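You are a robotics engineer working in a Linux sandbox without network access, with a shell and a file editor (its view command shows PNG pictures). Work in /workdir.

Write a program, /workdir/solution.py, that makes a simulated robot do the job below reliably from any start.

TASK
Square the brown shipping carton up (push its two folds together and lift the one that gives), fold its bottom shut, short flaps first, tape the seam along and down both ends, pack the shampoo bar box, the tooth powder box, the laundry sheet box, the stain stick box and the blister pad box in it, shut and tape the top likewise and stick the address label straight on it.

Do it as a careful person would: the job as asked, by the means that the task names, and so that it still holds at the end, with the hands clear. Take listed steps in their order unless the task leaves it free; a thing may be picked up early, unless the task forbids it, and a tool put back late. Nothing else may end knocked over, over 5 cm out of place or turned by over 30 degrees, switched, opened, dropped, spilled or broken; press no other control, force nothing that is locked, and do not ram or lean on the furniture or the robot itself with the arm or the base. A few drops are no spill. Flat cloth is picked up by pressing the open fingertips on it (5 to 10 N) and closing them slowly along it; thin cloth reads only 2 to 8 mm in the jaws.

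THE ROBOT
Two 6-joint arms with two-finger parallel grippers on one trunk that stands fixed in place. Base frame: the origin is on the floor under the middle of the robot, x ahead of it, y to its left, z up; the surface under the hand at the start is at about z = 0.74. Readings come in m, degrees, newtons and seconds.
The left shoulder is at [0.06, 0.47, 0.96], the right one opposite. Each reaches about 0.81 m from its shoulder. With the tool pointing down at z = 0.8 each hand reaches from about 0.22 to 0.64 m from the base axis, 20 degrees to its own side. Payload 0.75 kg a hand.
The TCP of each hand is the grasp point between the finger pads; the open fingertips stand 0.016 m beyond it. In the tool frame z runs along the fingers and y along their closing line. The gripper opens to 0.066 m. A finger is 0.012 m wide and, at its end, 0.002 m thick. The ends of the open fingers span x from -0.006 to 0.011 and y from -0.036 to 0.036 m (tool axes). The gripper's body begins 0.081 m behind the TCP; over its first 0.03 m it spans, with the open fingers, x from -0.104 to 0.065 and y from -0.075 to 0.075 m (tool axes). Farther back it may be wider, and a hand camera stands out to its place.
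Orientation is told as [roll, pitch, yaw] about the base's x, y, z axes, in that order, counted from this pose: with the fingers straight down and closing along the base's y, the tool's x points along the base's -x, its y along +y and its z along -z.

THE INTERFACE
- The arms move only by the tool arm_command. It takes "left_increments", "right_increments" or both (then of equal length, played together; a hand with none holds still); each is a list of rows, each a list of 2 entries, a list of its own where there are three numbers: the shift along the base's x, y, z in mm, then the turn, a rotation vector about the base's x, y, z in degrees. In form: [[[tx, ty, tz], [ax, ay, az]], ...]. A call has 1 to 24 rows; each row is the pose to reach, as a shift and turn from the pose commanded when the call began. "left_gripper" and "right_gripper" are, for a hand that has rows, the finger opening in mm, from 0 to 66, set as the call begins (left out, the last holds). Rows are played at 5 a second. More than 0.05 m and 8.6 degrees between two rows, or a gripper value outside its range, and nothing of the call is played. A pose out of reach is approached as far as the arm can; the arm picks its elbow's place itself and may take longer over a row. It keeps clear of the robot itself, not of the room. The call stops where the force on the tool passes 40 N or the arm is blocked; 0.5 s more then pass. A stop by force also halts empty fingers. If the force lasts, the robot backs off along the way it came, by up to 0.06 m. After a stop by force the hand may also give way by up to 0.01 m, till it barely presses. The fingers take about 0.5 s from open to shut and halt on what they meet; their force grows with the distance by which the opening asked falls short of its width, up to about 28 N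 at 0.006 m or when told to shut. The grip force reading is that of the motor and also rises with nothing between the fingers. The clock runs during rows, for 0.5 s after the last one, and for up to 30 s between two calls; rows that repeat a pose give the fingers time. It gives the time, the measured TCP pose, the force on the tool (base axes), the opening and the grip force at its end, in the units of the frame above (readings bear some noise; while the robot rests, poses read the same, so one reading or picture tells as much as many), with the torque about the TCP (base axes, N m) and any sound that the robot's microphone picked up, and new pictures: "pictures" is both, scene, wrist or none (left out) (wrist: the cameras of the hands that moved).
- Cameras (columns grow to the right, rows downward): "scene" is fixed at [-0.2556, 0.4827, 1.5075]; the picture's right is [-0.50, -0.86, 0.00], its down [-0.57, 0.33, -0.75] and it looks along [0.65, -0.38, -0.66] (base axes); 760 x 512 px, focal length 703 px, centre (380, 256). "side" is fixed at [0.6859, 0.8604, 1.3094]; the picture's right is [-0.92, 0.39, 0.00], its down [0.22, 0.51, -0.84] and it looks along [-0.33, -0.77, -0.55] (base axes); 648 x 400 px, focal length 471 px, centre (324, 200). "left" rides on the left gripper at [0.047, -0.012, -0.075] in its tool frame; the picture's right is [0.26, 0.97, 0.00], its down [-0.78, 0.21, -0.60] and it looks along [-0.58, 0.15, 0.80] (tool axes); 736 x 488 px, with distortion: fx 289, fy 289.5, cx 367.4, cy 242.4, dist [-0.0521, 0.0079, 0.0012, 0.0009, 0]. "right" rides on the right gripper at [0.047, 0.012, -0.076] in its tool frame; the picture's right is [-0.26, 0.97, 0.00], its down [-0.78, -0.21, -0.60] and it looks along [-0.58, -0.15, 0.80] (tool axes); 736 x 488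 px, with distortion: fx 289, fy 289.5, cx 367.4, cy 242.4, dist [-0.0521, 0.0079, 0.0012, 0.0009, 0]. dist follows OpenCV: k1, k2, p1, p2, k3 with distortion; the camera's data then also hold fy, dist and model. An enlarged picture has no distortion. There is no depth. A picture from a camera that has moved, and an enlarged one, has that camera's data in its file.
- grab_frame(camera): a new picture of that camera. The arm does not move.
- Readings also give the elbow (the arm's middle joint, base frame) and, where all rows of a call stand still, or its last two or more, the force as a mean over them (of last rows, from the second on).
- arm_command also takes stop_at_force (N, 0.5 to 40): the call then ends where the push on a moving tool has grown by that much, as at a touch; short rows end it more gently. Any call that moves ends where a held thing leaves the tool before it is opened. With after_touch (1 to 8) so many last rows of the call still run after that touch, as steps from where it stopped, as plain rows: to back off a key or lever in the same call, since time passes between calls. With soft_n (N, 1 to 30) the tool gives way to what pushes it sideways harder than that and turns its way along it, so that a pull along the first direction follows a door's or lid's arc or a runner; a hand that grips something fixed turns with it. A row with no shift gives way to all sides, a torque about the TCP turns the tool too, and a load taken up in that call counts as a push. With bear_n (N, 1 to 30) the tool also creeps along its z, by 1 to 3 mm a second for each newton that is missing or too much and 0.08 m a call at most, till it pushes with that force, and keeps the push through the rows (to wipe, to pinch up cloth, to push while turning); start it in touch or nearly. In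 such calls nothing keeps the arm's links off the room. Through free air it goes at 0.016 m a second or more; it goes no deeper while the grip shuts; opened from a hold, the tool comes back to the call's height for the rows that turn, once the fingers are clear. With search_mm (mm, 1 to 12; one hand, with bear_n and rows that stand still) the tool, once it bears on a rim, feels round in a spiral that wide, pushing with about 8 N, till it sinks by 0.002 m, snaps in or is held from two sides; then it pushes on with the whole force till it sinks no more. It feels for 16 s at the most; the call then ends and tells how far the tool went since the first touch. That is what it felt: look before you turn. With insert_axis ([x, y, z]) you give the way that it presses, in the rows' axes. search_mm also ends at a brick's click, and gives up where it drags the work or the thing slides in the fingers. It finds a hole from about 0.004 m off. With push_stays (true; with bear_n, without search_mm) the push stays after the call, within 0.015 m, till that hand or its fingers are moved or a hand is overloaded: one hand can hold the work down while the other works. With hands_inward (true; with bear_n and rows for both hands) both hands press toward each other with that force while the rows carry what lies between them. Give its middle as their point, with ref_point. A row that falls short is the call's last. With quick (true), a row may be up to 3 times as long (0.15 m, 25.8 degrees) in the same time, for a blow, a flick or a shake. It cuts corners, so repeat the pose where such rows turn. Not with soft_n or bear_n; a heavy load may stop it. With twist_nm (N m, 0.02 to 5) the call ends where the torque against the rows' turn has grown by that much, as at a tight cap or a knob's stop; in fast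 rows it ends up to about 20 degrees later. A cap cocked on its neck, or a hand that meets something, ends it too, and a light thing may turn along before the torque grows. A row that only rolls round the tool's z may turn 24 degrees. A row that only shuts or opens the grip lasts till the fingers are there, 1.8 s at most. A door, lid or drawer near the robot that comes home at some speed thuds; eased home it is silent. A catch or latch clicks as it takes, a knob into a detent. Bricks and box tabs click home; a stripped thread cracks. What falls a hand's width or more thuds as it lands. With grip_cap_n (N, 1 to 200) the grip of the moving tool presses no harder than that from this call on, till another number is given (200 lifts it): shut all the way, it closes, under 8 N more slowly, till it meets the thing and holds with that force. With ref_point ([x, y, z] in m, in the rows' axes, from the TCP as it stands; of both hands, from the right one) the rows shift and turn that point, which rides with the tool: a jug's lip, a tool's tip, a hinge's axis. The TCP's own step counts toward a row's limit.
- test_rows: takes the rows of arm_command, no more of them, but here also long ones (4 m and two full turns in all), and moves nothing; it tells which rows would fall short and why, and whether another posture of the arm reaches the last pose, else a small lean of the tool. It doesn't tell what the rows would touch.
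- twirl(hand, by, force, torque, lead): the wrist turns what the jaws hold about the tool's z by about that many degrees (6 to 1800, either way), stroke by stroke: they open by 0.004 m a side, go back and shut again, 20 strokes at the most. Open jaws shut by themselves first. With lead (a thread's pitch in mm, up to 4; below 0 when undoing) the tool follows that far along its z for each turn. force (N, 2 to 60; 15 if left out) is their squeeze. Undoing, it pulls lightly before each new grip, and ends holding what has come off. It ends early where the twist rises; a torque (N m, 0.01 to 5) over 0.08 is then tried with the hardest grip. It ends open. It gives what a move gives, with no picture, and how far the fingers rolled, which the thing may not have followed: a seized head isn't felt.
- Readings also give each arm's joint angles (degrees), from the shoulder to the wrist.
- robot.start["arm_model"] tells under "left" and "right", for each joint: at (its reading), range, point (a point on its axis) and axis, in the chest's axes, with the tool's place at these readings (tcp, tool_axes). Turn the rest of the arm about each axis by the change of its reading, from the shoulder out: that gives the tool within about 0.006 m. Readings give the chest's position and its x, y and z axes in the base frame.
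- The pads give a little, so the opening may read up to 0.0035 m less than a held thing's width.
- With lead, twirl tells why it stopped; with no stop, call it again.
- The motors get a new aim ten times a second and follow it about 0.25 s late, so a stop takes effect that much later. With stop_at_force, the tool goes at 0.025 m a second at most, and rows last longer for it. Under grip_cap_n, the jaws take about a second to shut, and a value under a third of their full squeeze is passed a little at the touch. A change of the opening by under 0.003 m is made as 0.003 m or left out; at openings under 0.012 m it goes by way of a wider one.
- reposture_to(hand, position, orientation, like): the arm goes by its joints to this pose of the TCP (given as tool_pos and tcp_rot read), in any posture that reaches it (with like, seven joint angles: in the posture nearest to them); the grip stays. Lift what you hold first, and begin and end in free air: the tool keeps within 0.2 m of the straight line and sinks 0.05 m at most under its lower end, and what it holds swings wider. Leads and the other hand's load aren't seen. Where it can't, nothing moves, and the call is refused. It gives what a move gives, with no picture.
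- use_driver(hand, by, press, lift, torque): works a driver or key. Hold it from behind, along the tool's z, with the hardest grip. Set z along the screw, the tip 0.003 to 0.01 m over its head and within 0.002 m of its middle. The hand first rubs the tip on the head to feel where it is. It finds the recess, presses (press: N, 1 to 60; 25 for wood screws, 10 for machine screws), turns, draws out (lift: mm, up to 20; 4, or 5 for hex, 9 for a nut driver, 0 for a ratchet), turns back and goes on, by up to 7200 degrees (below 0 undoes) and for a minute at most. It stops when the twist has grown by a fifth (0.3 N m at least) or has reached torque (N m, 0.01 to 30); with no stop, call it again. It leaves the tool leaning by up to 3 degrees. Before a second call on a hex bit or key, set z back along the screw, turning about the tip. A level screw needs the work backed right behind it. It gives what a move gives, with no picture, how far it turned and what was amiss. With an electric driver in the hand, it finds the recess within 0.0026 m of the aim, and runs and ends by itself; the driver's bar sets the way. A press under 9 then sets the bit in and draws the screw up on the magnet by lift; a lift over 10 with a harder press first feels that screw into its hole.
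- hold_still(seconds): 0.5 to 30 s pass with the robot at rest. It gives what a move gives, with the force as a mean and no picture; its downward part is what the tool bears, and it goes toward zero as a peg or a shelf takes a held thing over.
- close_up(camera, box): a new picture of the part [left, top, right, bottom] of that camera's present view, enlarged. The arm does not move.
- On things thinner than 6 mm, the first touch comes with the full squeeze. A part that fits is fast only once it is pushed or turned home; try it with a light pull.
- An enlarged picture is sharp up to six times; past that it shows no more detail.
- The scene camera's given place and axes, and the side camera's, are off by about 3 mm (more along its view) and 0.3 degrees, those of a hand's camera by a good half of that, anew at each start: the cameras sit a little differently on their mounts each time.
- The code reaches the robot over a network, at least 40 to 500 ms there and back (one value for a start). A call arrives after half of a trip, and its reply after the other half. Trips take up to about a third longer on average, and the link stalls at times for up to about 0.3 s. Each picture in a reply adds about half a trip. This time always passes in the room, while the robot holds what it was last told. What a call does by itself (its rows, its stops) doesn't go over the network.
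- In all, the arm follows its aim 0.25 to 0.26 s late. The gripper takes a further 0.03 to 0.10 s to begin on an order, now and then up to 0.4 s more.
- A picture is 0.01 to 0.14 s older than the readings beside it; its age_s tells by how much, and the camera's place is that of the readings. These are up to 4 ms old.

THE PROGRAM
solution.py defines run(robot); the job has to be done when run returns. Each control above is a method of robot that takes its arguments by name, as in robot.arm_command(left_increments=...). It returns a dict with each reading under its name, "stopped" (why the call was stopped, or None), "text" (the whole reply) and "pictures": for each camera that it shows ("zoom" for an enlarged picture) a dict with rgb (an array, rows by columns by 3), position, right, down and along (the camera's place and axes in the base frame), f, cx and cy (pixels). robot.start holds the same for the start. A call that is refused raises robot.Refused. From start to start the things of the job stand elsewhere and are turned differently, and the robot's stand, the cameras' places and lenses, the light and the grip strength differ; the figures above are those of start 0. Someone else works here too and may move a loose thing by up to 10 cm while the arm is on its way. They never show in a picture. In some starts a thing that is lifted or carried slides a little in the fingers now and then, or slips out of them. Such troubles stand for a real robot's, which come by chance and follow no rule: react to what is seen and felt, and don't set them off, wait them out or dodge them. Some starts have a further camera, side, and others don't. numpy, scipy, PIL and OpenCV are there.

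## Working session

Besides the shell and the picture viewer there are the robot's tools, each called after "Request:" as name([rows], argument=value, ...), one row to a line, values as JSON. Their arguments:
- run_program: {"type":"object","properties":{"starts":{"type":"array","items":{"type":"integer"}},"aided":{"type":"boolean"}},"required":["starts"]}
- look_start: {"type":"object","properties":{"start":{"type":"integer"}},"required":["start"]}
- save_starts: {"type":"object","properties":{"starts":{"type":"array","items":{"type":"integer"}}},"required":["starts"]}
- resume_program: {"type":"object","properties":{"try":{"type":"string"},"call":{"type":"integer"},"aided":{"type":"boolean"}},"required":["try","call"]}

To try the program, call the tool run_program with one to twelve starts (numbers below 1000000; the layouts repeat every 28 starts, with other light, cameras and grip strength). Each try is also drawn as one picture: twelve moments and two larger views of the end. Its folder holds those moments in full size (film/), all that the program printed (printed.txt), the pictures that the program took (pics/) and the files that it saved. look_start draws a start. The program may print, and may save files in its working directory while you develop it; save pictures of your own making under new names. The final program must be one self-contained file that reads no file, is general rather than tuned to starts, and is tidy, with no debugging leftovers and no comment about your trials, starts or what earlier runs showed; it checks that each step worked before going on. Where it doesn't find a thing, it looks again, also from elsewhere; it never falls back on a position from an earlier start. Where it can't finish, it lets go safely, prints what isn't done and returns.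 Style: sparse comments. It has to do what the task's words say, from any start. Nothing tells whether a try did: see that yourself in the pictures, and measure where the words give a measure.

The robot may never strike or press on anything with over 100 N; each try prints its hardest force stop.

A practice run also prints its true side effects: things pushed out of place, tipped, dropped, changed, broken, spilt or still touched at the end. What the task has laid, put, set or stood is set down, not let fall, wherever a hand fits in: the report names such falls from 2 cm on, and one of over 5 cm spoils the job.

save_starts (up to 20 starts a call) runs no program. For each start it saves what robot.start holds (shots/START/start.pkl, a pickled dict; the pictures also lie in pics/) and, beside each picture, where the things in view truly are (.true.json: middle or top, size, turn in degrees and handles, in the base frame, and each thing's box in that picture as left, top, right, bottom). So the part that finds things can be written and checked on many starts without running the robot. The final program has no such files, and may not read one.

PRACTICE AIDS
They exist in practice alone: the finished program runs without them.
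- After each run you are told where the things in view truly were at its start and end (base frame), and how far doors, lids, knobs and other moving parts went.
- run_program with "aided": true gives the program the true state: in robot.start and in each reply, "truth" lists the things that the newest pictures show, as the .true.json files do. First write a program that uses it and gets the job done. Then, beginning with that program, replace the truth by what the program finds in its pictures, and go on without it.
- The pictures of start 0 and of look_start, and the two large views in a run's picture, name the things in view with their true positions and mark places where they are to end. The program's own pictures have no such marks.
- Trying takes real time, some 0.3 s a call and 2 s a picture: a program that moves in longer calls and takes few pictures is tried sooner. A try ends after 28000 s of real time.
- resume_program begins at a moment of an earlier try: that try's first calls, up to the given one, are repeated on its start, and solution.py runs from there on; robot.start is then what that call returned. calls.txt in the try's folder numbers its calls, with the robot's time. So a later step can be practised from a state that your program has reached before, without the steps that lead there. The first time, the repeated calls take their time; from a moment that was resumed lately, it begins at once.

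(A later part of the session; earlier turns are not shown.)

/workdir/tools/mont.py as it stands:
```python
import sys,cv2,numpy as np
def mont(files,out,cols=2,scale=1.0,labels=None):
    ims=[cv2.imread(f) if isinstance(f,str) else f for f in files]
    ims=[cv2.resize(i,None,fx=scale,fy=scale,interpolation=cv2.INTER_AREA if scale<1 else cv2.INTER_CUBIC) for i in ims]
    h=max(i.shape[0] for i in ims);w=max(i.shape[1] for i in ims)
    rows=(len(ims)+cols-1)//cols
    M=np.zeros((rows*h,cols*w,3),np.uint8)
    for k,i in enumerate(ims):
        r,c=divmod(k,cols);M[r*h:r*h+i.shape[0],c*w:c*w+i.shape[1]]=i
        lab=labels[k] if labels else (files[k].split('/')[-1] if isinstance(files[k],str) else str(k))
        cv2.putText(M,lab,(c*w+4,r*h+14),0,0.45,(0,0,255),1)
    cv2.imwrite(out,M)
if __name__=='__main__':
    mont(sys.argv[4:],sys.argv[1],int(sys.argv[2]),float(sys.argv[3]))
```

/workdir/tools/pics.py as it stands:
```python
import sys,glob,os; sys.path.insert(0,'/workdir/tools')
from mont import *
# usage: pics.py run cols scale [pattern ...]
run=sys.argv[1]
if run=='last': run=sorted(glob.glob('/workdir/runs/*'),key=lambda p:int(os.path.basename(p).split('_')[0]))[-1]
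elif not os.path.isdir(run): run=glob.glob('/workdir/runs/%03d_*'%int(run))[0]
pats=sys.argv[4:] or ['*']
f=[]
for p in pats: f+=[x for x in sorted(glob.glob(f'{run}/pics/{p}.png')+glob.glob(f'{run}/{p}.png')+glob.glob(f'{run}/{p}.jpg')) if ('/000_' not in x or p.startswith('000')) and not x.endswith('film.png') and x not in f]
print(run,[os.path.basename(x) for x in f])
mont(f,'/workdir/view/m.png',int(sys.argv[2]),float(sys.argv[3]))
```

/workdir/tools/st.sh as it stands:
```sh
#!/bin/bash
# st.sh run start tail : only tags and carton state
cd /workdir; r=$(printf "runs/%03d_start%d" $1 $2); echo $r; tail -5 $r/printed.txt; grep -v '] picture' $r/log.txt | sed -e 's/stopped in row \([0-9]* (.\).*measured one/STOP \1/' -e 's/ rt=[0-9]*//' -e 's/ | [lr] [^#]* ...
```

Request:
run_program(starts=[9,22,12], aided=true)

```text
start 9: the program ran to its end; ended at 94 s after 62 calls; force stops 0; side effects: none; picture: runs/022_start9/film.png
truly, at the start (base frame, m): brown shipping carton middle [0.447, 0.091, 0.742], turned -94.0 degrees; shampoo bar box middle [0.374, 0.376, 0.757], turned -178.0 degrees; brown shipping carton inside top [0.402, 0.095, 0.828], turned -94.0 degrees; tooth powder box middle [0.51, 0.356, 0.758], turned -23.0 degrees; laundry sheet box middle [0.598, 0.466, 0.755], turned 5.0 degrees; stain stick box middle [0.545, 0.561, 0.756], turned -170.0 degrees; blister pad box middle [0.732, 0.308, 0.753], turned -6.0 degrees; address label middle [0.538, -0.456, 0.815], turned -97.0 degrees; brown shipping carton back bottom flap middle [0.34, -0.071, 0.752], turned to 0.0 degrees (shut 90.0, open 0.0); brown shipping carton right bottom flap middle [0.341, -0.106, 0.745], turned to -0.0 degrees (shut 90.0, open 0.0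); brown shipping carton front bottom flap middle [0.353, 0.098, 0.742], turned to 0.0 degrees (shut 90.0, open 0.0); brown shipping carton back wall middle [0.434, -0.078, 0.752], turned to 178.0 degrees (shut 90.0, open 0.0); brown shipping carton left bottom flap middle [0.36, 0.133, 0.749], turned to 0.0 degrees (shut 90.0, open 0.0); brown shipping carton left wall middle [0.449, 0.126, 0.749], turned to 2.0 degrees (shut 90.0, open 0.0); brown shipping carton back top flap middle [0.527, -0.085, 0.752], turned to 0.0 degrees (shut 90.0, open 0.0); brown shipping carton front top flap middle [0.54, 0.084, 0.742], turned to 0.0 degrees (shut 90.0, open 0.0)
truly, at the end (base frame, m): brown shipping carton middle [0.509, -0.052, 0.876], turned 141.0 degrees; shampoo bar box middle [0.374, 0.376, 0.757], turned -178.0 degrees; brown shipping carton inside top [0.454, -0.119, 0.921], turned 141.0 degrees; tooth powder box middle [0.51, 0.356, 0.758], turned -23.0 degrees; laundry sheet box middle [0.598, 0.466, 0.755], turned 5.0 degrees; stain stick box middle [0.545, 0.561, 0.756], turned -170.0 degrees; blister pad box middle [0.732, 0.308, 0.753], turned -6.0 degrees; address label middle [0.538, -0.456, 0.815], turned -97.0 degrees; brown shipping carton front bottom flap middle [0.508, -0.053, 0.97], turned to 1.5 degrees (shut 90.0, open 0.0); brown shipping carton back bottom flap middle [0.333, -0.079, 0.97], turned to -9.9 degrees (shut 90.0, open 0.0); brown shipping carton left bottom flap middle [0.516, -0.142, 0.966], turned to -1.3 degrees (shut 90.0, open 0.0); brown shipping carton back wall middle [0.337, -0.074, 0.876], turned to 134.3 degrees (shut 90.0, open 0.0); brown shipping carton right bottom flap middle [0.33, 0.014, 0.966], turned to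 1.2 degrees (shut 90.0, open 0.0); brown shipping carton left wall middle [0.516, -0.141, 0.876], turned to 45.7 degrees (shut 90.0, open 0.0); brown shipping carton right wall middle [0.33, 0.015, 0.876], turned to 45.7 degrees (shut 90.0, open 0.0); brown shipping carton front top flap middle [0.509, -0.052, 0.783], turned to -0.5 degrees (shut 90.0, open 0.0)
truly, parts that move: brown shipping carton back bottom flap turns from 90 (shut) to 0 (open) degrees: 0 at the start, -18.7 to 0.2 on the way, -9.9 at the end; brown shipping carton right bottom flap turns from 90 (shut) to 0 (open) degrees: -0 at the start, -0 to 1.8 on the way, 1.2 at the end; brown shipping carton front bottom flap turns from 90 (shut) to 0 (open) degrees: 0 at the start, -1.2 to 2.6 on the way, 1.5 at the end; brown shipping carton back wall turns from 90 (shut) to 0 (open) degrees: 178 at the start, 45 to 178 on the way, 134.3 at the end; brown shipping carton left bottom flap turns from 90 (shut) to 0 (open) degrees: 0 at the start, -1.3 to 3 on the way, -1.3 at the end; brown shipping carton left wall turns from 90 (shut) to 0 (open) degrees: 2 at the start, 2 to 135 on the way, 45.7 at the end; brown shipping carton back top flap turns from 90 (shut) to 0 (open) degrees: 0 at the start, 0 to 0.7 on the way, 0.1 at the end; brown shipping carton front top flap turns from 90 (shut) to 0 (open) degrees: 0 at the start, -0.5 to 0.5 on the way, -0.5 at the end

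start 22: the program ran to its end; ended at 97 s after 60 calls; force stops 0; side effects: wj carton front bottom is still touched; picture: runs/022_start22/film.png
truly, at the start (base frame, m): brown shipping carton middle [0.402, 0.041, 0.742], turned -86.0 degrees; shampoo bar box middle [0.338, 0.303, 0.757], turned 49.0 degrees; brown shipping carton inside top [0.358, 0.038, 0.828], turned -86.0 degrees; tooth powder box middle [0.333, 0.446, 0.758], turned 85.0 degrees; laundry sheet box middle [0.433, 0.28, 0.755], turned -88.0 degrees; stain stick box middle [0.668, 0.173, 0.756], turned 108.0 degrees; blister pad box middle [0.568, 0.31, 0.753], turned -175.0 degrees; address label middle [0.563, -0.48, 0.815], turned -90.0 degrees; brown shipping carton back bottom flap middle [0.319, -0.134, 0.752], turned to 0.0 degrees (shut 90.0, open 0.0); brown shipping carton front bottom flap middle [0.309, 0.035, 0.742], turned to 0.0 degrees (shut 90.0, open 0.0); brown shipping carton right bottom flap middle [0.326, -0.169, 0.745], turned to -0.0 degrees (shut 90.0, open 0.0); brown shipping carton left bottom flap middle [0.31, 0.07, 0.749], turned to 0.0 degrees (shut 90.0, open 0.0); brown shipping carton back wall middle [0.413, -0.128, 0.752], turned to 178.0 degrees (shut 90.0, open 0.0); brown shipping carton left wall middle [0.4, 0.076, 0.749], turned to 2.0 degrees (shut 90.0, open 0.0); brown shipping carton right wall middle [0.415, -0.164, 0.745], turned to 2.0 degrees (shut 90.0, open 0.0); brown shipping carton left top flap middle [0.49, 0.082, 0.749], turned to 0.0 degrees (shut 90.0, open 0.0)
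truly, at the end (base frame, m): brown shipping carton middle [0.436, -0.013, 0.886], turned 130.0 degrees; shampoo bar box middle [0.338, 0.303, 0.757], turned 49.0 degrees; brown shipping carton inside top [0.367, -0.071, 0.924], turned 130.0 degrees; tooth powder box middle [0.333, 0.446, 0.758], turned 85.0 degrees; laundry sheet box middle [0.433, 0.28, 0.755], turned -88.0 degrees; stain stick box middle [0.668, 0.173, 0.756], turned 108.0 degrees; blister pad box middle [0.568, 0.31, 0.753], turned -175.0 degrees; address label middle [0.563, -0.48, 0.815], turned -90.0 degrees; brown shipping carton front bottom flap middle [0.429, -0.019, 0.98], turned to 1.8 degrees (shut 90.0, open 0.0); brown shipping carton left bottom flap middle [0.421, -0.108, 0.971], turned to -1.3 degrees (shut 90.0, open 0.0); brown shipping carton back bottom flap middle [0.256, -0.01, 0.969], turned to -3.9 degrees (shut 90.0, open 0.0); brown shipping carton left wall middle [0.426, -0.103, 0.881], turned to 46.1 degrees (shut 90.0, open 0.0); brown shipping carton back wall middle [0.264, -0.003, 0.876], turned to 133.9 degrees (shut 90.0, open 0.0); brown shipping carton right bottom flap middle [0.268, 0.081, 0.971], turned to 1.2 degrees (shut 90.0, open 0.0); brown shipping carton front top flap middle [0.442, -0.008, 0.793], turned to -0.4 degrees (shut 90.0, open 0.0); brown shipping carton right wall middle [0.273, 0.086, 0.881], turned to 46.1 degrees (shut 90.0, open 0.0)
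truly, parts that move: brown shipping carton back bottom flap turns from 90 (shut) to 0 (open) degrees: 0 at the start, -9.7 to 0.1 on the way, -3.9 at the end; brown shipping carton front bottom flap turns from 90 (shut) to 0 (open) degrees: 0 at the start, -1.3 to 3.3 on the way, 1.8 at the end; brown shipping carton right bottom flap turns from 90 (shut) to 0 (open) degrees: -0 at the start, -0 to 1.4 on the way, 1.2 at the end; brown shipping carton left bottom flap turns from 90 (shut) to 0 (open) degrees: 0 at the start, -1.6 to 4 on the way, -1.3 at the end; brown shipping carton back wall turns from 90 (shut) to 0 (open) degrees: 178 at the start, 45 to 178 on the way, 133.9 at the end; brown shipping carton left wall turns from 90 (shut) to 0 (open) degrees: 2 at the start, 2 to 135 on the way, 46.1 at the end; brown shipping carton right wall turns from 90 (shut) to 0 (open) degrees: 2 at the start, 2 to 135 on the way, 46.1 at the end; brown shipping carton left top flap turns from 90 (shut) to 0 (open) degrees: 0 at the start, -1.4 to 0 on the way, -1.4 at the end

start 12: the program ran to its end; ended at 67 s after 33 calls; force stops 0; side effects: none; picture: runs/022_start12/film.png
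truly, at the start (base frame, m): brown shipping carton middle [0.463, 0.098, 0.742], turned -92.0 degrees; shampoo bar box middle [0.571, 0.346, 0.757], turned -37.0 degrees; brown shipping carton inside top [0.418, 0.1, 0.828], turned -92.0 degrees; tooth powder box middle [0.416, 0.4, 0.758], turned -170.0 degrees; laundry sheet box middle [0.71, 0.352, 0.755], turned 110.0 degrees; stain stick box middle [0.655, 0.18, 0.756], turned 49.0 degrees; blister pad box middle [0.606, 0.454, 0.753], turned -45.0 degrees; address label middle [0.613, -0.43, 0.815], turned -90.0 degrees; brown shipping carton back bottom flap middle [0.362, -0.068, 0.752], turned to 0.0 degrees (shut 90.0, open 0.0); brown shipping carton back wall middle [0.456, -0.072, 0.752], turned to 178.0 degrees (shut 90.0, open 0.0); brown shipping carton front bottom flap middle [0.369, 0.102, 0.742], turned to 0.0 degrees (shut 90.0, open 0.0); brown shipping carton left bottom flap middle [0.375, 0.137, 0.749], turned to 0.0 degrees (shut 90.0, open 0.0); brown shipping carton back top flap middle [0.55, -0.076, 0.752], turned to 0.0 degrees (shut 90.0, open 0.0); brown shipping carton left wall middle [0.464, 0.133, 0.749], turned to 2.0 degrees (shut 90.0, open 0.0); brown shipping carton front top flap middle [0.557, 0.094, 0.742], turned to 0.0 degrees (shut 90.0, open 0.0); brown shipping carton left top flap middle [0.554, 0.129, 0.749], turned to 0.0 degrees (shut 90.0, open 0.0)
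truly, at the end (base frame, m): brown shipping carton middle [0.505, 0.08, 0.742], turned -91.0 degrees; shampoo bar box middle [0.571, 0.346, 0.757], turned -37.0 degrees; brown shipping carton inside top [0.46, 0.081, 0.828], turned -91.0 degrees; tooth powder box middle [0.416, 0.4, 0.758], turned -170.0 degrees; laundry sheet box middle [0.71, 0.352, 0.755], turned 110.0 degrees; stain stick box middle [0.675, 0.175, 0.756], turned 73.0 degrees; blister pad box middle [0.606, 0.454, 0.753], turned -45.0 degrees; address label middle [0.613, -0.43, 0.815], turned -90.0 degrees; brown shipping carton left wall middle [0.505, 0.115, 0.749], turned to 2.0 degrees (shut 90.0, open 0.0); brown shipping carton left bottom flap middle [0.416, 0.117, 0.749], turned to 0.0 degrees (shut 90.0, open 0.0); brown shipping carton front bottom flap middle [0.411, 0.082, 0.742], turned to 0.0 degrees (shut 90.0, open 0.0); brown shipping carton left top flap middle [0.595, 0.114, 0.749], turned to 0.0 degrees (shut 90.0, open 0.0); brown shipping carton front top flap middle [0.599, 0.079, 0.742], turned to 0.1 degrees (shut 90.0, open 0.0); brown shipping carton back wall middle [0.502, -0.09, 0.752], turned to 178.0 degrees (shut 90.0, open 0.0); brown shipping carton back bottom flap middle [0.408, -0.088, 0.752], turned to 0.0 degrees (shut 90.0, open 0.0); brown shipping carton back top flap middle [0.596, -0.091, 0.752], turned to 0.0 degrees (shut 90.0, open 0.0)
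truly, parts that move: brown shipping carton back bottom flap turns from 90 (shut) to 0 (open) degrees: 0 at the start, 0 to 0 on the way, 0 at the end; brown shipping carton back wall turns from 90 (shut) to 0 (open) degrees: 178 at the start, 178 to 178 on the way, 178 at the end; brown shipping carton front bottom flap turns from 90 (shut) to 0 (open) degrees: 0 at the start, 0 to 0 on the way, 0 at the end; brown shipping carton left bottom flap turns from 90 (shut) to 0 (open) degrees: 0 at the start, 0 to 0 on the way, 0 at the end; brown shipping carton back top flap turns from 90 (shut) to 0 (open) degrees: 0 at the start, 0 to 0 on the way, 0 at the end; brown shipping carton left wall turns from 90 (shut) to 0 (open) degrees: 2 at the start, 2 to 2 on the way, 2 at the end; brown shipping carton front top flap turns from 90 (shut) to 0 (open) degrees: 0 at the start, 0 to 0.1 on the way, 0.1 at the end; brown shipping carton left top flap turns from 90 (shut) to 0 (open) degrees: 0 at the start, 0 to 0 on the way, 0 at the end
```

```bash
cd /workdir; tools/st.sh 22 9 42 150; grep -E 'free|press|drag' runs/022_start12/log.txt | sed -e 's/ rt=[0-9]*//; s/ r=\[[^]]*\]//; s/ w=.*#//; s/ t=[0-9.]*//; s/lw=2.0//' | cut -c1-130; python tools/pics.py runs/022_start9 3 0.6 '*zoom.png'
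```

```text
runs/022_start9
shrunk 8.9
[13] t=19.9 # lw=44.4 C=[443 57 743]/-94/0
[14] t=22.2 # lw=88.4 C=[433 -41 744]/-94/1
angle 86.1
[15] t=23.2 # lw=88.9 C=[434 -42 745]/-93/1
[16] t=24.3 # lw=89.6 C=[434 -42 744]/-94/1
[17] t=25.4 # lw=89.8 C=[434 -42 744]/-94/1
[18] t=26.5 # lw=90.8 C=[434 -42 744]/-94/1
[19] t=28.0 # lw=89.7 C=[433 -42 742]/-93/0
[20] t=30.5 # lw=89.8 C=[433 -42 742]/-93/0
[21] t=32.1 # lw=103.8 C=[433 -42 742]/-93/0
[22] t=33.8 # lw=117.9 C=[433 -39 742]/-93/0
[23] t=35.8 # fbf=0.6 lw=135.0 C=[436 -27 742]/-94/0
[24] t=38.9 # fbf=0.6 lw=77.2 C=[435 -29 742]/-94/0
[25] t=40.3 # fbf=0.6 lw=73.7 C=[435 -29 742]/-94/0
carton [433.5, -53.1, 825.5] yaw -93.5 z [-1. 0.06 -0. ] th 73.7 parts 11 res 0.4 fbf=0.6 lw=73.7 C=[435, -29, 742]/-94/0
[28] t=45.5 # fbf=1.2 lw=59.7 C=[430 -17 742]/-98/0
[29] t=47.3 # fbf=1.2 lw=59.7 C=[430 -17 742]/-98/0
[30] t=49.4 # bbf=-7.3 fbf=1.0 lw=62.3 C=[415 -17 754]/-97/7
[31] t=51.3 # fbf=1.0 lw=75.4 C=[393 -51 823]/-96/18
[32] t=54.7 # bbf=-15.1 fbf=1.0 lw=71.7 C=[216 -14 921]/-93/72
[33] t=59.6 # bbf=-18.7 fbf=1.0 lw=73.1 C=[483 -21 960]/122/93
[34] t=62.3 # bbf=-2.7 fbf=1.0 lw=69.8 C=[486 -19 887]/125/90
[35] t=63.7 # bbf=-10.2 fbf=1.0 lw=69.9 C=[492 -25 876]/124/90
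[36] t=65.0 # bbf=-10.2 fbf=1.0 lw=69.9 rtf=1.1 C=[492 -25 876]/124/90
[37] t=66.7 # bbf=-10.2 fbf=1.0 lw=69.9 rtf=1.1 C=[492 -25 876]/124/90
carton [407.8, -45.9, 876.2] yaw 123.6 z [ 0. -0. 1.] th 69.9 parts 10 res 0.7 bbf=-10.2 fbf=1.0 lw=69.9 rtf=1.1 C=[492, -25, 876]/124/90
[41] t=70.4 # bbf=-10.2 fbf=1.0 ltf=-0.9 lw=69.9 rtf=1.1 C=[492 -25 876]/124/90
[42] t=71.7 # bbf=-10.2 fbf=1.0 ltf=-0.9 lw=69.9 rtf=1.1 C=[492 -25 876]/124/90
[43] short 45 t=73.8 # bbf=-10.2 fbf=-0.9 lbf=3.0 ltf=-0.9 lw=37.7 rbf=1.8 rtf=1.1 C=[468 -34 876]/153/90
[44] short 90 t=75.5 # bbf=-14.7 fbf=-1.2 lbf=1.3 ltf=-0.9 lw=23.9 rbf=1.5 rtf=1.1 C=[488 -41 876]/157/90
[45] short 115 t=76.8 # bbf=-12.3 lbf=1.2 ltf=-1.1 lw=29.1 rbf=1.2 rtf=1.1 C=[477 -3 876]/176/90
[46] short 135 t=78.1 # bbf=-12.0 lbf=1.2 ltf=-1.1 lw=35.0 rbf=1.2 rtf=1.1 C=[477 -1 876]/175/90
[48] back t=80.6 # bbf=-11.5 fbf=0.6 lbf=0.8 ltf=-1.1 lw=42.9 rbf=1.3 rtf=1.1 C=[484 9 876]/-179/83
[49] t=82.1 # bbf=-11.4 btf=0.7 fbf=0.7 lbf=0.8 ltf=-1.1 lw=50.2 rbf=1.2 rtf=1.1 C=[485 -8 876]/-174/90
carton [437.4, -80.1, 876.1] yaw -174.3 z [0. 0. 1.] th 50.19999999999999 parts 10 res 0.7 bbf=-11.4 btf=0.7 fbf=0.7 lbf=0.8 ltf=-1.1 lw=50.2 rbf=1.2 
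[54] t=84.7 # bbf=-11.4 btf=0.7 fbf=0.7 lbf=0.8 ltf=-1.1 lw=50.2 rbf=1.2 rtf=1.1 C=[485 -8 876]/-174/90
[55] t=86.0 # bbf=-11.4 btf=0.7 fbf=0.7 lbf=0.8 ltf=-1.1 lw=50.2 rbf=1.2 rtf=1.1 C=[485 -8 876]/-174/90
[56] long 45 t=88.2 # bbf=-9.4 btf=0.7 fbf=2.0 ftf=0.5 ltf=-1.1 lw=31.4 rbf=1.2 rtf=1.1 C=[500 -64 876]/138/90
[57] long 90 t=90.1 # bbf=-9.2 fbf=2.6 ftf=0.5 lbf=-1.3 ltf=-1.1 lw=21.3 rbf=1.2 rtf=1.1 C=[489 -91 876]/130/90
carton [412.3, -52.0, 876.2] yaw 130.5 z [0. 0. 1.] th 21.19999999999999 parts 10 res 0.7 bbf=-9.3 fbf=2.6 ftf=0.5 lbf=-1.3 ltf=-1.1 lw=21.2 rbf=1.2 r
[62] long 10 t=93.5 # bbf=-9.9 fbf=1.5 ftf=-0.5 lbf=-1.3 ltf=-1.1 lw=45.7 rbf=1.2 rtf=1.1 C=[509 -52 876]/141/90
[3] closed90 free-  | l [467 167 775] d=[-0.1 -0.1 0.5] F=[10 -8 -4]  C=[463 98 742]/-92/0
[4] free+  | l [466 128 775] d=[0.8 0.2 0.3] F=[-8 7 1]  C=[463 98 742]/-92/0
[5] press  | l [467 127 767] d=[1.6 -0.3 10.0] F=[-7 6 17]  C=[464 97 742]/-92/0
[6] drag-  | l [466 167 767] d=[-1.1 -10.3 10.2] F=[8 -8 1]  C=[463 135 742]/-92/0
[7] drag+  | l [477 124 767] d=[11.9 6.8 9.8] F=[-8 11 13]  C=[474 92 742]/-93/0
[11] open90 free-  | l [477 161 775] d=[-0.3 -0.0 0.5] F=[11 -8 -4]  C=[473 92 742]/-92/0
[12] free+  | l [476 123 775] d=[0.3 1.1 0.2] F=[-9 9 2]  C=[473 92 742]/-92/0
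[13] press  | l [476 123 767] d=[0.8 1.2 10.0] F=[-9 8 16]  C=[473 92 742]/-92/0
[14] drag-  | l [477 162 768] d=[-0.4 -9.9 10.6] F=[8 -8 2]  C=[475 129 742]/-92/0
[15] drag+  | l [488 121 767] d=[13.4 9.8 10.5] F=[-8 11 14]  C=[486 89 742]/-93/0
[19] open62 free-  | l [489 161 775] d=[-0.3 -0.4 0.3] F=[10 -4 -4]  C=[485 89 742]/-92/0
[20] free+  | l [488 122 775] d=[0.3 1.2 0.4] F=[-9 6 2]  C=[485 89 742]/-92/0
[21] press  | l [490 120 766] d=[2.8 -1.4 9.6] F=[-8 8 15]  C=[487 87 742]/-92/0
[22] drag-  | l [489 161 767] d=[-0.2 -10.0 10.5] F=[9 -6 1]  C=[486 126 742]/-92/0
[23] drag+  | l [499 119 766] d=[12.2 8.1 10.0] F=[-7 7 11]  C=[496 84 742]/-93/0
[28] open45 free-  | l [498 156 777] d=[0.4 -0.7 1.4] F=[9 -5 -6]  C=[494 84 742]/-92/0
[29] free+  | l [496 117 776] d=[-0.4 -0.3 -0.1] F=[-8 5 4]  C=[494 84 742]/-92/0
[30] press  | l [499 114 769] d=[2.5 -2.9 10.9] F=[-8 6 15]  C=[496 81 742]/-92/0
[31] drag-  | l [498 157 769] d=[-0.3 -10.1 11.8] F=[7 -6 1]  C=[496 122 742]/-91/0
[32] drag+  | l [509 116 769] d=[13.0 8.5 11.1] F=[-7 8 13]  C=[507 81 742]/-91/0
runs/022_start9 []Traceback (most recent call last):
  File "/workdir/tools/pics.py", line 11, in <module>
    mont(f,'/workdir/view/m.png',int(sys.argv[2]),float(sys.argv[3]))
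    ~~~~^^^^^^^^^^^^^^^^^^^^^^^^^^^^^^^^^^^^^^^^^^^^^^^^^^^^^^^^^^^^^
  File "/workdir/tools/mont.py", line 5, in mont
    h=max(i.shape[0] for i in ims);w=max(i.shape[1] for i in ims)
ValueError: max() iterable argument is empty
```

View /workdir/view/m.png

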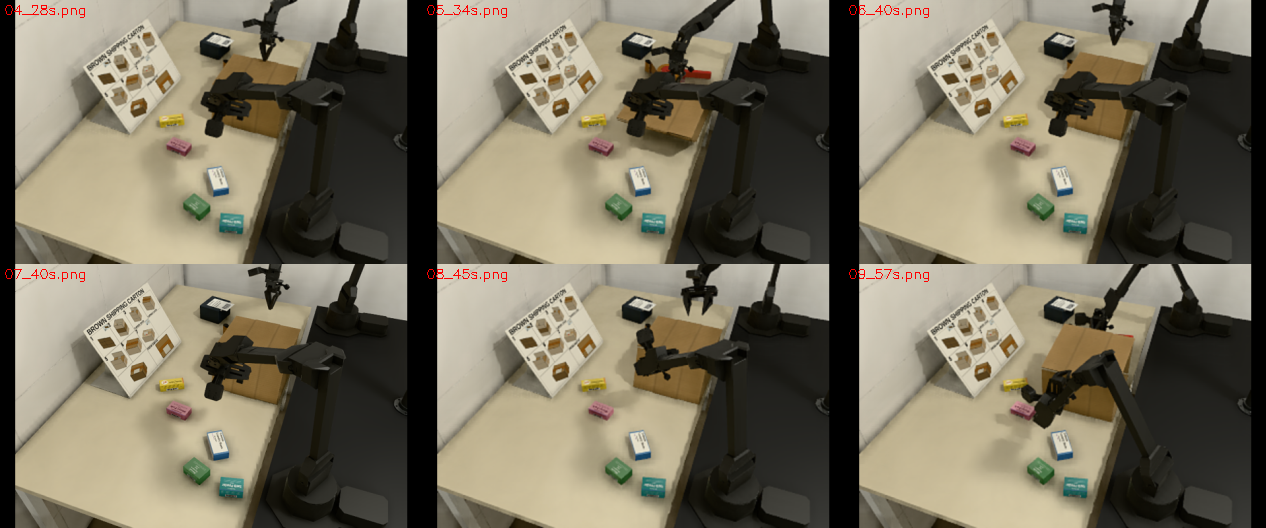

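```bash
cd /workdir; ls; ls runs | tail -20; wc -l src/*.py exp/dev.py exp/e11.py
```

```text
__pycache__
build.sh
exp
old
pics
runs
shots
solution.py
src
start0
tools
view
018_start22
018_start5
018_start9
019_start22
020_start2
020_start22
020_start23
020_start26
020_start5
020_start9
021_start12
021_start2
021_start22
021_start23
021_start26
021_start5
021_start9
022_start12
022_start22
022_start9
   89 src/a_base.py
  127 src/b_arm.py
   39 src/c_cam.py
  110 src/d_robot.py
   42 src/e_fit.py
   29 src/f_carton.py
   50 src/g_calib.py
   15 src/h_job.py
   84 src/i_square.py
  122 exp/dev.py
   50 exp/e11.py
  757 total
```

```bash
cd /workdir; cat src/a_base.py src/b_arm.py src/c_cam.py
```

```text
import numpy as np
import cv2
from scipy.optimize import least_squares, minimize
from scipy.spatial.transform import Rotation

X, Y, Z = np.eye(3)
TOOL0 = np.diag([-1.0, 1.0, -1.0])
HANDS = ("left", "right")


def vec(*a):
    return np.array(a, float)


def unit(v):
    v = np.asarray(v, float)
    return v / (np.linalg.norm(v) + 1e-12)


def norm(v):
    return float(np.linalg.norm(v))


def rot(axis, degrees):
    return from_rotvec(unit(axis) * degrees)


def rotvec(R):
    return Rotation.from_matrix(R).as_rotvec(degrees=True)


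def from_rotvec(v):
    return cv2.Rodrigues(np.radians(np.array(v, float)))[0]


def wrap(a, period=360.0):
    return (a + period / 2) % period - period / 2


def heading(v):
    return float(np.degrees(np.arctan2(v[1], v[0])))


def toward(azimuth, dip=0.0):
    a, d = np.radians([azimuth, dip])
    return vec(np.cos(a) * np.cos(d), np.sin(a) * np.cos(d), -np.sin(d))


class Pose:
    def __init__(self, p, R=None):
        self.p = np.array(p, float)
        self.R = np.eye(3) if R is None else np.array(R, float)

    def __matmul__(self, o):
        if isinstance(o, Pose):
            return Pose(self.p + self.R @ o.p, self.R @ o.R)
        return np.asarray(o, float) @ self.R.T + self.p

    def inv(self):
        return Pose(-self.R.T @ self.p, self.R.T)

    def moved(self, d):
        return Pose(self.p + d, self.R)

    def turned(self, axis, degrees, about=None):
        R = rot(axis, degrees)
        c = self.p if about is None else np.asarray(about, float)
        return Pose(c + R @ (self.p - c), R @ self.R)

    def blend(self, o, s):
        return Pose(self.p + s * (o.p - self.p), from_rotvec(s * rotvec(o.R @ self.R.T)) @ self.R)

    def gap(self, o):
        return norm(o.p - self.p), norm(rotvec(o.R @ self.R.T))


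def aim(fingers, closing):
    """Tool axes with z along `fingers` and y as near to `closing` as can be."""
    z = unit(fingers)
    y = unit(np.asarray(closing, float) - z * np.dot(closing, z))
    return np.column_stack([np.cross(y, z), y, z])


def from_rpy(rpy):
    return Rotation.from_euler("xyz", rpy, degrees=True).as_matrix() @ TOOL0


def to_rpy(R):
    return Rotation.from_matrix(R @ TOOL0).as_euler("xyz", degrees=True)
class Chain:
    """One arm's kinematics, taken from the robot's own description."""

    def __init__(self, model, chest):
        keep = [0, 1, 3, 4, 5, 6]
        self.at = np.array(model["at"])[keep]
        self.range = np.array(model["range"])[keep]
        self.point = np.array(model["point"])[keep] + chest
        self.axis = np.array([unit(a) for a in np.array(model["axis"])[keep]])
        self.tool = Pose(np.array(model["tcp"]) + chest, Rotation.from_matrix(np.array(model["tool_axes"]).T).as_matrix())
        self.shoulder, elbow, wrist = self.point[1], self.point[2], self.point[4]
        self.upper, self.fore, self.hand = norm(elbow - self.shoulder), norm(wrist - elbow), norm(self.tool.p - wrist)
        self.side = self.axis[0][2]
        self.crank = np.degrees(np.arccos((elbow - self.shoulder)[2] / self.upper))
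        self.crank *= np.sign(np.dot(elbow - self.shoulder, toward(self.side * self.at[0])))
        self.crank -= self.at[1]

    def solve(self, pose, near=None):
        """Joint angles for a tool pose and their margin to the limits (degrees; below 0: out of reach)."""
        w = pose.p - self.hand * pose.R[:, 2] - self.shoulder
        azimuth, d = heading(w), norm(w)
        c = (d * d - self.upper ** 2 - self.fore ** 2) / (2 * self.upper * self.fore)
        bend = np.degrees(np.arccos(np.clip(c, -1, 1)))
        lean = np.degrees(np.arctan2(np.hypot(w[0], w[1]), w[2]))
        lean -= np.degrees(np.arctan2(self.fore * np.sin(np.radians(bend)), self.upper + self.fore * np.cos(np.radians(bend))))
        local = (rot(Z, azimuth) @ rot(Y, lean + bend)).T @ pose.R
        b = np.degrees(np.arccos(np.clip(local[2, 2], -1, 1)))
        a = heading(local[:, 2])
        best = None
        for roll, pitch in ((a, b), (wrap(a + 180), -b)):
            spin = heading(((rot(Z, roll) @ rot(Y, pitch)).T @ local)[:, 0])
            q = vec(self.side * azimuth, lean - self.crank, bend + self.crank, self.side * roll, pitch, self.side * spin)
            if near is not None:
                q[[3, 5]] = near[[3, 5]] + wrap(q[[3, 5]] - near[[3, 5]])
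            cost = -pitch if near is None else np.abs(q - near)[3:].sum()
            if best is None or cost < best[0]:
                best = cost, q
        q = best[1]
        margin = min((q - self.range[:, 0]).min(), (self.range[:, 1] - q).min(), (self.upper + self.fore - d) * 1000)
        return q, margin

    def links(self, q):
        """A point and the axis of each joint, and the tool pose."""
        p, R, points, axes = vec(0, 0, 0), np.eye(3), [], []
        for k in range(6):
            points.append(p + R @ self.point[k])
            axes.append(R @ self.axis[k])
            R = R @ rot(self.axis[k], q[k] - self.at[k])
            p = points[k] - R @ self.point[k]
        return np.array(points), np.array(axes), Pose(p, R) @ self.tool

    def forward(self, q):
        return self.links(q)[2]

    def jacobian(self, q):
        points, axes, tool = self.links(q)
        return np.vstack([np.cross(axes, tool.p - points).T, axes.T])

    def torques(self, q, loads=()):
        """Joint torques of the arm's own weight and of loads (force, place in the tool frame)."""
        points, axes, tool = self.links(q)
        forces = [(1, -7.8 * Z, (points[1] + points[2]) / 2), (2, -8.8 * Z, (points[2] + points[4]) / 2), (5, -7.8 * Z, tool @ vec(0, 0, -0.1))]
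        forces += [(5, f, tool @ p) for f, p in loads]
        return sum((np.cross(p - points, f) * axes).sum(1) * (np.arange(6) <= last) for last, f, p in forces)


class Arm:
    """Turns true tool poses into commands that make up for sag, joint friction and encoder offsets."""

    FRICTION = vec(0.15, 0.22, 0.33, 0.22, 0.18, 0.14)
    LOADED_FRICTION = vec(0, 0.08, 0.02, 0, 0, 0)
    SAG = vec(0.85, 0.15, 0.14, 0.62, 0.35, 1.0)
    FLEX = vec(0, 0.03, 0.1, 0.5, 0.1, 0)

    def __init__(self, name, start):
        self.name = name
        self.chain = Chain(start["arm_model"][name], np.array(start["chest position"], float))
        self.offset, self.drift, self.bias, self.way = np.zeros((4, 6))
        self.lens = Pose(vec(0, 0, 0))
        self.load, self.push, self.point = [], vec(0, 0, 0), vec(0, 0, 0.016)
        self.read(start)
        self.let_be()
        self.sent = self.chain.forward(self.q - self.SAG * self.strain(self.q))

    def read(self, reply):
        self.told = Pose(reply[self.name + "_tool_pos"], from_rpy(reply[self.name + "_tcp_rot"]))
        self.q = self.chain.solve(self.told, np.delete(reply[self.name + "_joint angles"], 2))[0]
        self.width, self.force = reply[self.name + "_gripper_width"], np.array(reply[self.name + "_ft_force"], float)

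    def strain(self, q):
        return self.chain.torques(q, self.load + [(-self.push, self.point)])

    def true_joints(self, q):
        return q + self.offset + self.FLEX * self.strain(q)

    @property
    def pose(self):
        return self.chain.forward(self.true_joints(self.q))

    def let_be(self):
        """Take the place where the tool stands as its goal."""
        self.goal, self.aim = self.pose, self.q.copy()

    def command(self, pose):
        q = self.chain.solve(pose, self.aim + self.offset)[0] - self.offset
        weight = self.strain(q)
        q -= self.FLEX * weight
        step = q - self.aim
        self.way = np.clip(self.way + step / 0.04, -1, 1)
        self.bias *= np.exp(-np.abs(step).max() / 40)
        self.goal, self.aim = pose, q
        band = self.FRICTION + self.LOADED_FRICTION * np.abs(weight)
        return self.chain.forward(q - self.SAG * weight + band * self.way - self.drift - self.bias)

    def learn(self):
        """Put what the free arm is off by down to the model."""
        off = np.clip(self.q - self.aim, -1, 1)
        self.drift, self.bias = np.clip(self.drift + 0.35 * off, -1, 1), np.clip(self.bias + 0.65 * off, -1, 1)
        self.aim = self.q.copy()

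    @property
    def tip(self):
        return self.pose @ self.point

    @property
    def lag(self):
        return self.goal.p - self.pose.p
class View:
    """A picture with its camera."""

    def __init__(self, picture):
        self.rgb = np.asarray(picture["rgb"])
        self.pose = Pose(picture["position"], np.column_stack([picture[k] for k in ("right", "down", "along")]))
        self.pose.R = Rotation.from_matrix(self.pose.R).as_matrix()
        self.f = vec(picture["f"], picture.get("fy", picture["f"]))
        self.c = vec(picture["cx"], picture["cy"])
        self.dist = np.array(picture.get("dist", np.zeros(5)), float)
        self.size = vec(self.rgb.shape[1], self.rgb.shape[0])
        self.arm = None

    def project(self, points, pose=None):
        pose = pose or self.pose
        p = (np.asarray(points, float) - pose.p) @ pose.R
        depth = np.maximum(p[..., 2], 1e-3)
        x, y = np.clip(p[..., 0] / depth, -2.2, 2.2), np.clip(p[..., 1] / depth, -2.2, 2.2)
        k1, k2, p1, p2, k3 = self.dist
        r = x * x + y * y
        g = 1 + r * (k1 + r * (k2 + r * k3))
        u = x * g + 2 * p1 * x * y + p2 * (r + 2 * x * x)
        v = y * g + 2 * p2 * x * y + p1 * (r + 2 * y * y)
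        return np.stack([u, v], -1) * self.f + self.c

    def rays(self, pixels):
        K = np.array([[self.f[0], 0, self.c[0]], [0, self.f[1], self.c[1]], [0, 0, 1]])
        n = cv2.undistortPoints(np.array(pixels, float).reshape(-1, 1, 2), K, self.dist)[:, 0]
        return np.column_stack([n, np.ones(len(n))]) @ self.pose.R.T

    def on_level(self, pixels, z):
        d = self.rays(pixels)
        return self.pose.p + d * ((z - self.pose.p[2]) / d[:, 2])[:, None]

    def sample(self, image, pixels, outside=0):
        px = np.asarray(pixels, np.float32)
        flat = px.reshape(-1, px.shape[-2], 2)
        got = cv2.remap(image, flat[..., 0], flat[..., 1], cv2.INTER_LINEAR, borderMode=cv2.BORDER_CONSTANT, borderValue=outside)
        return got.reshape(px.shape[:-1] + image.shape[2:])
```

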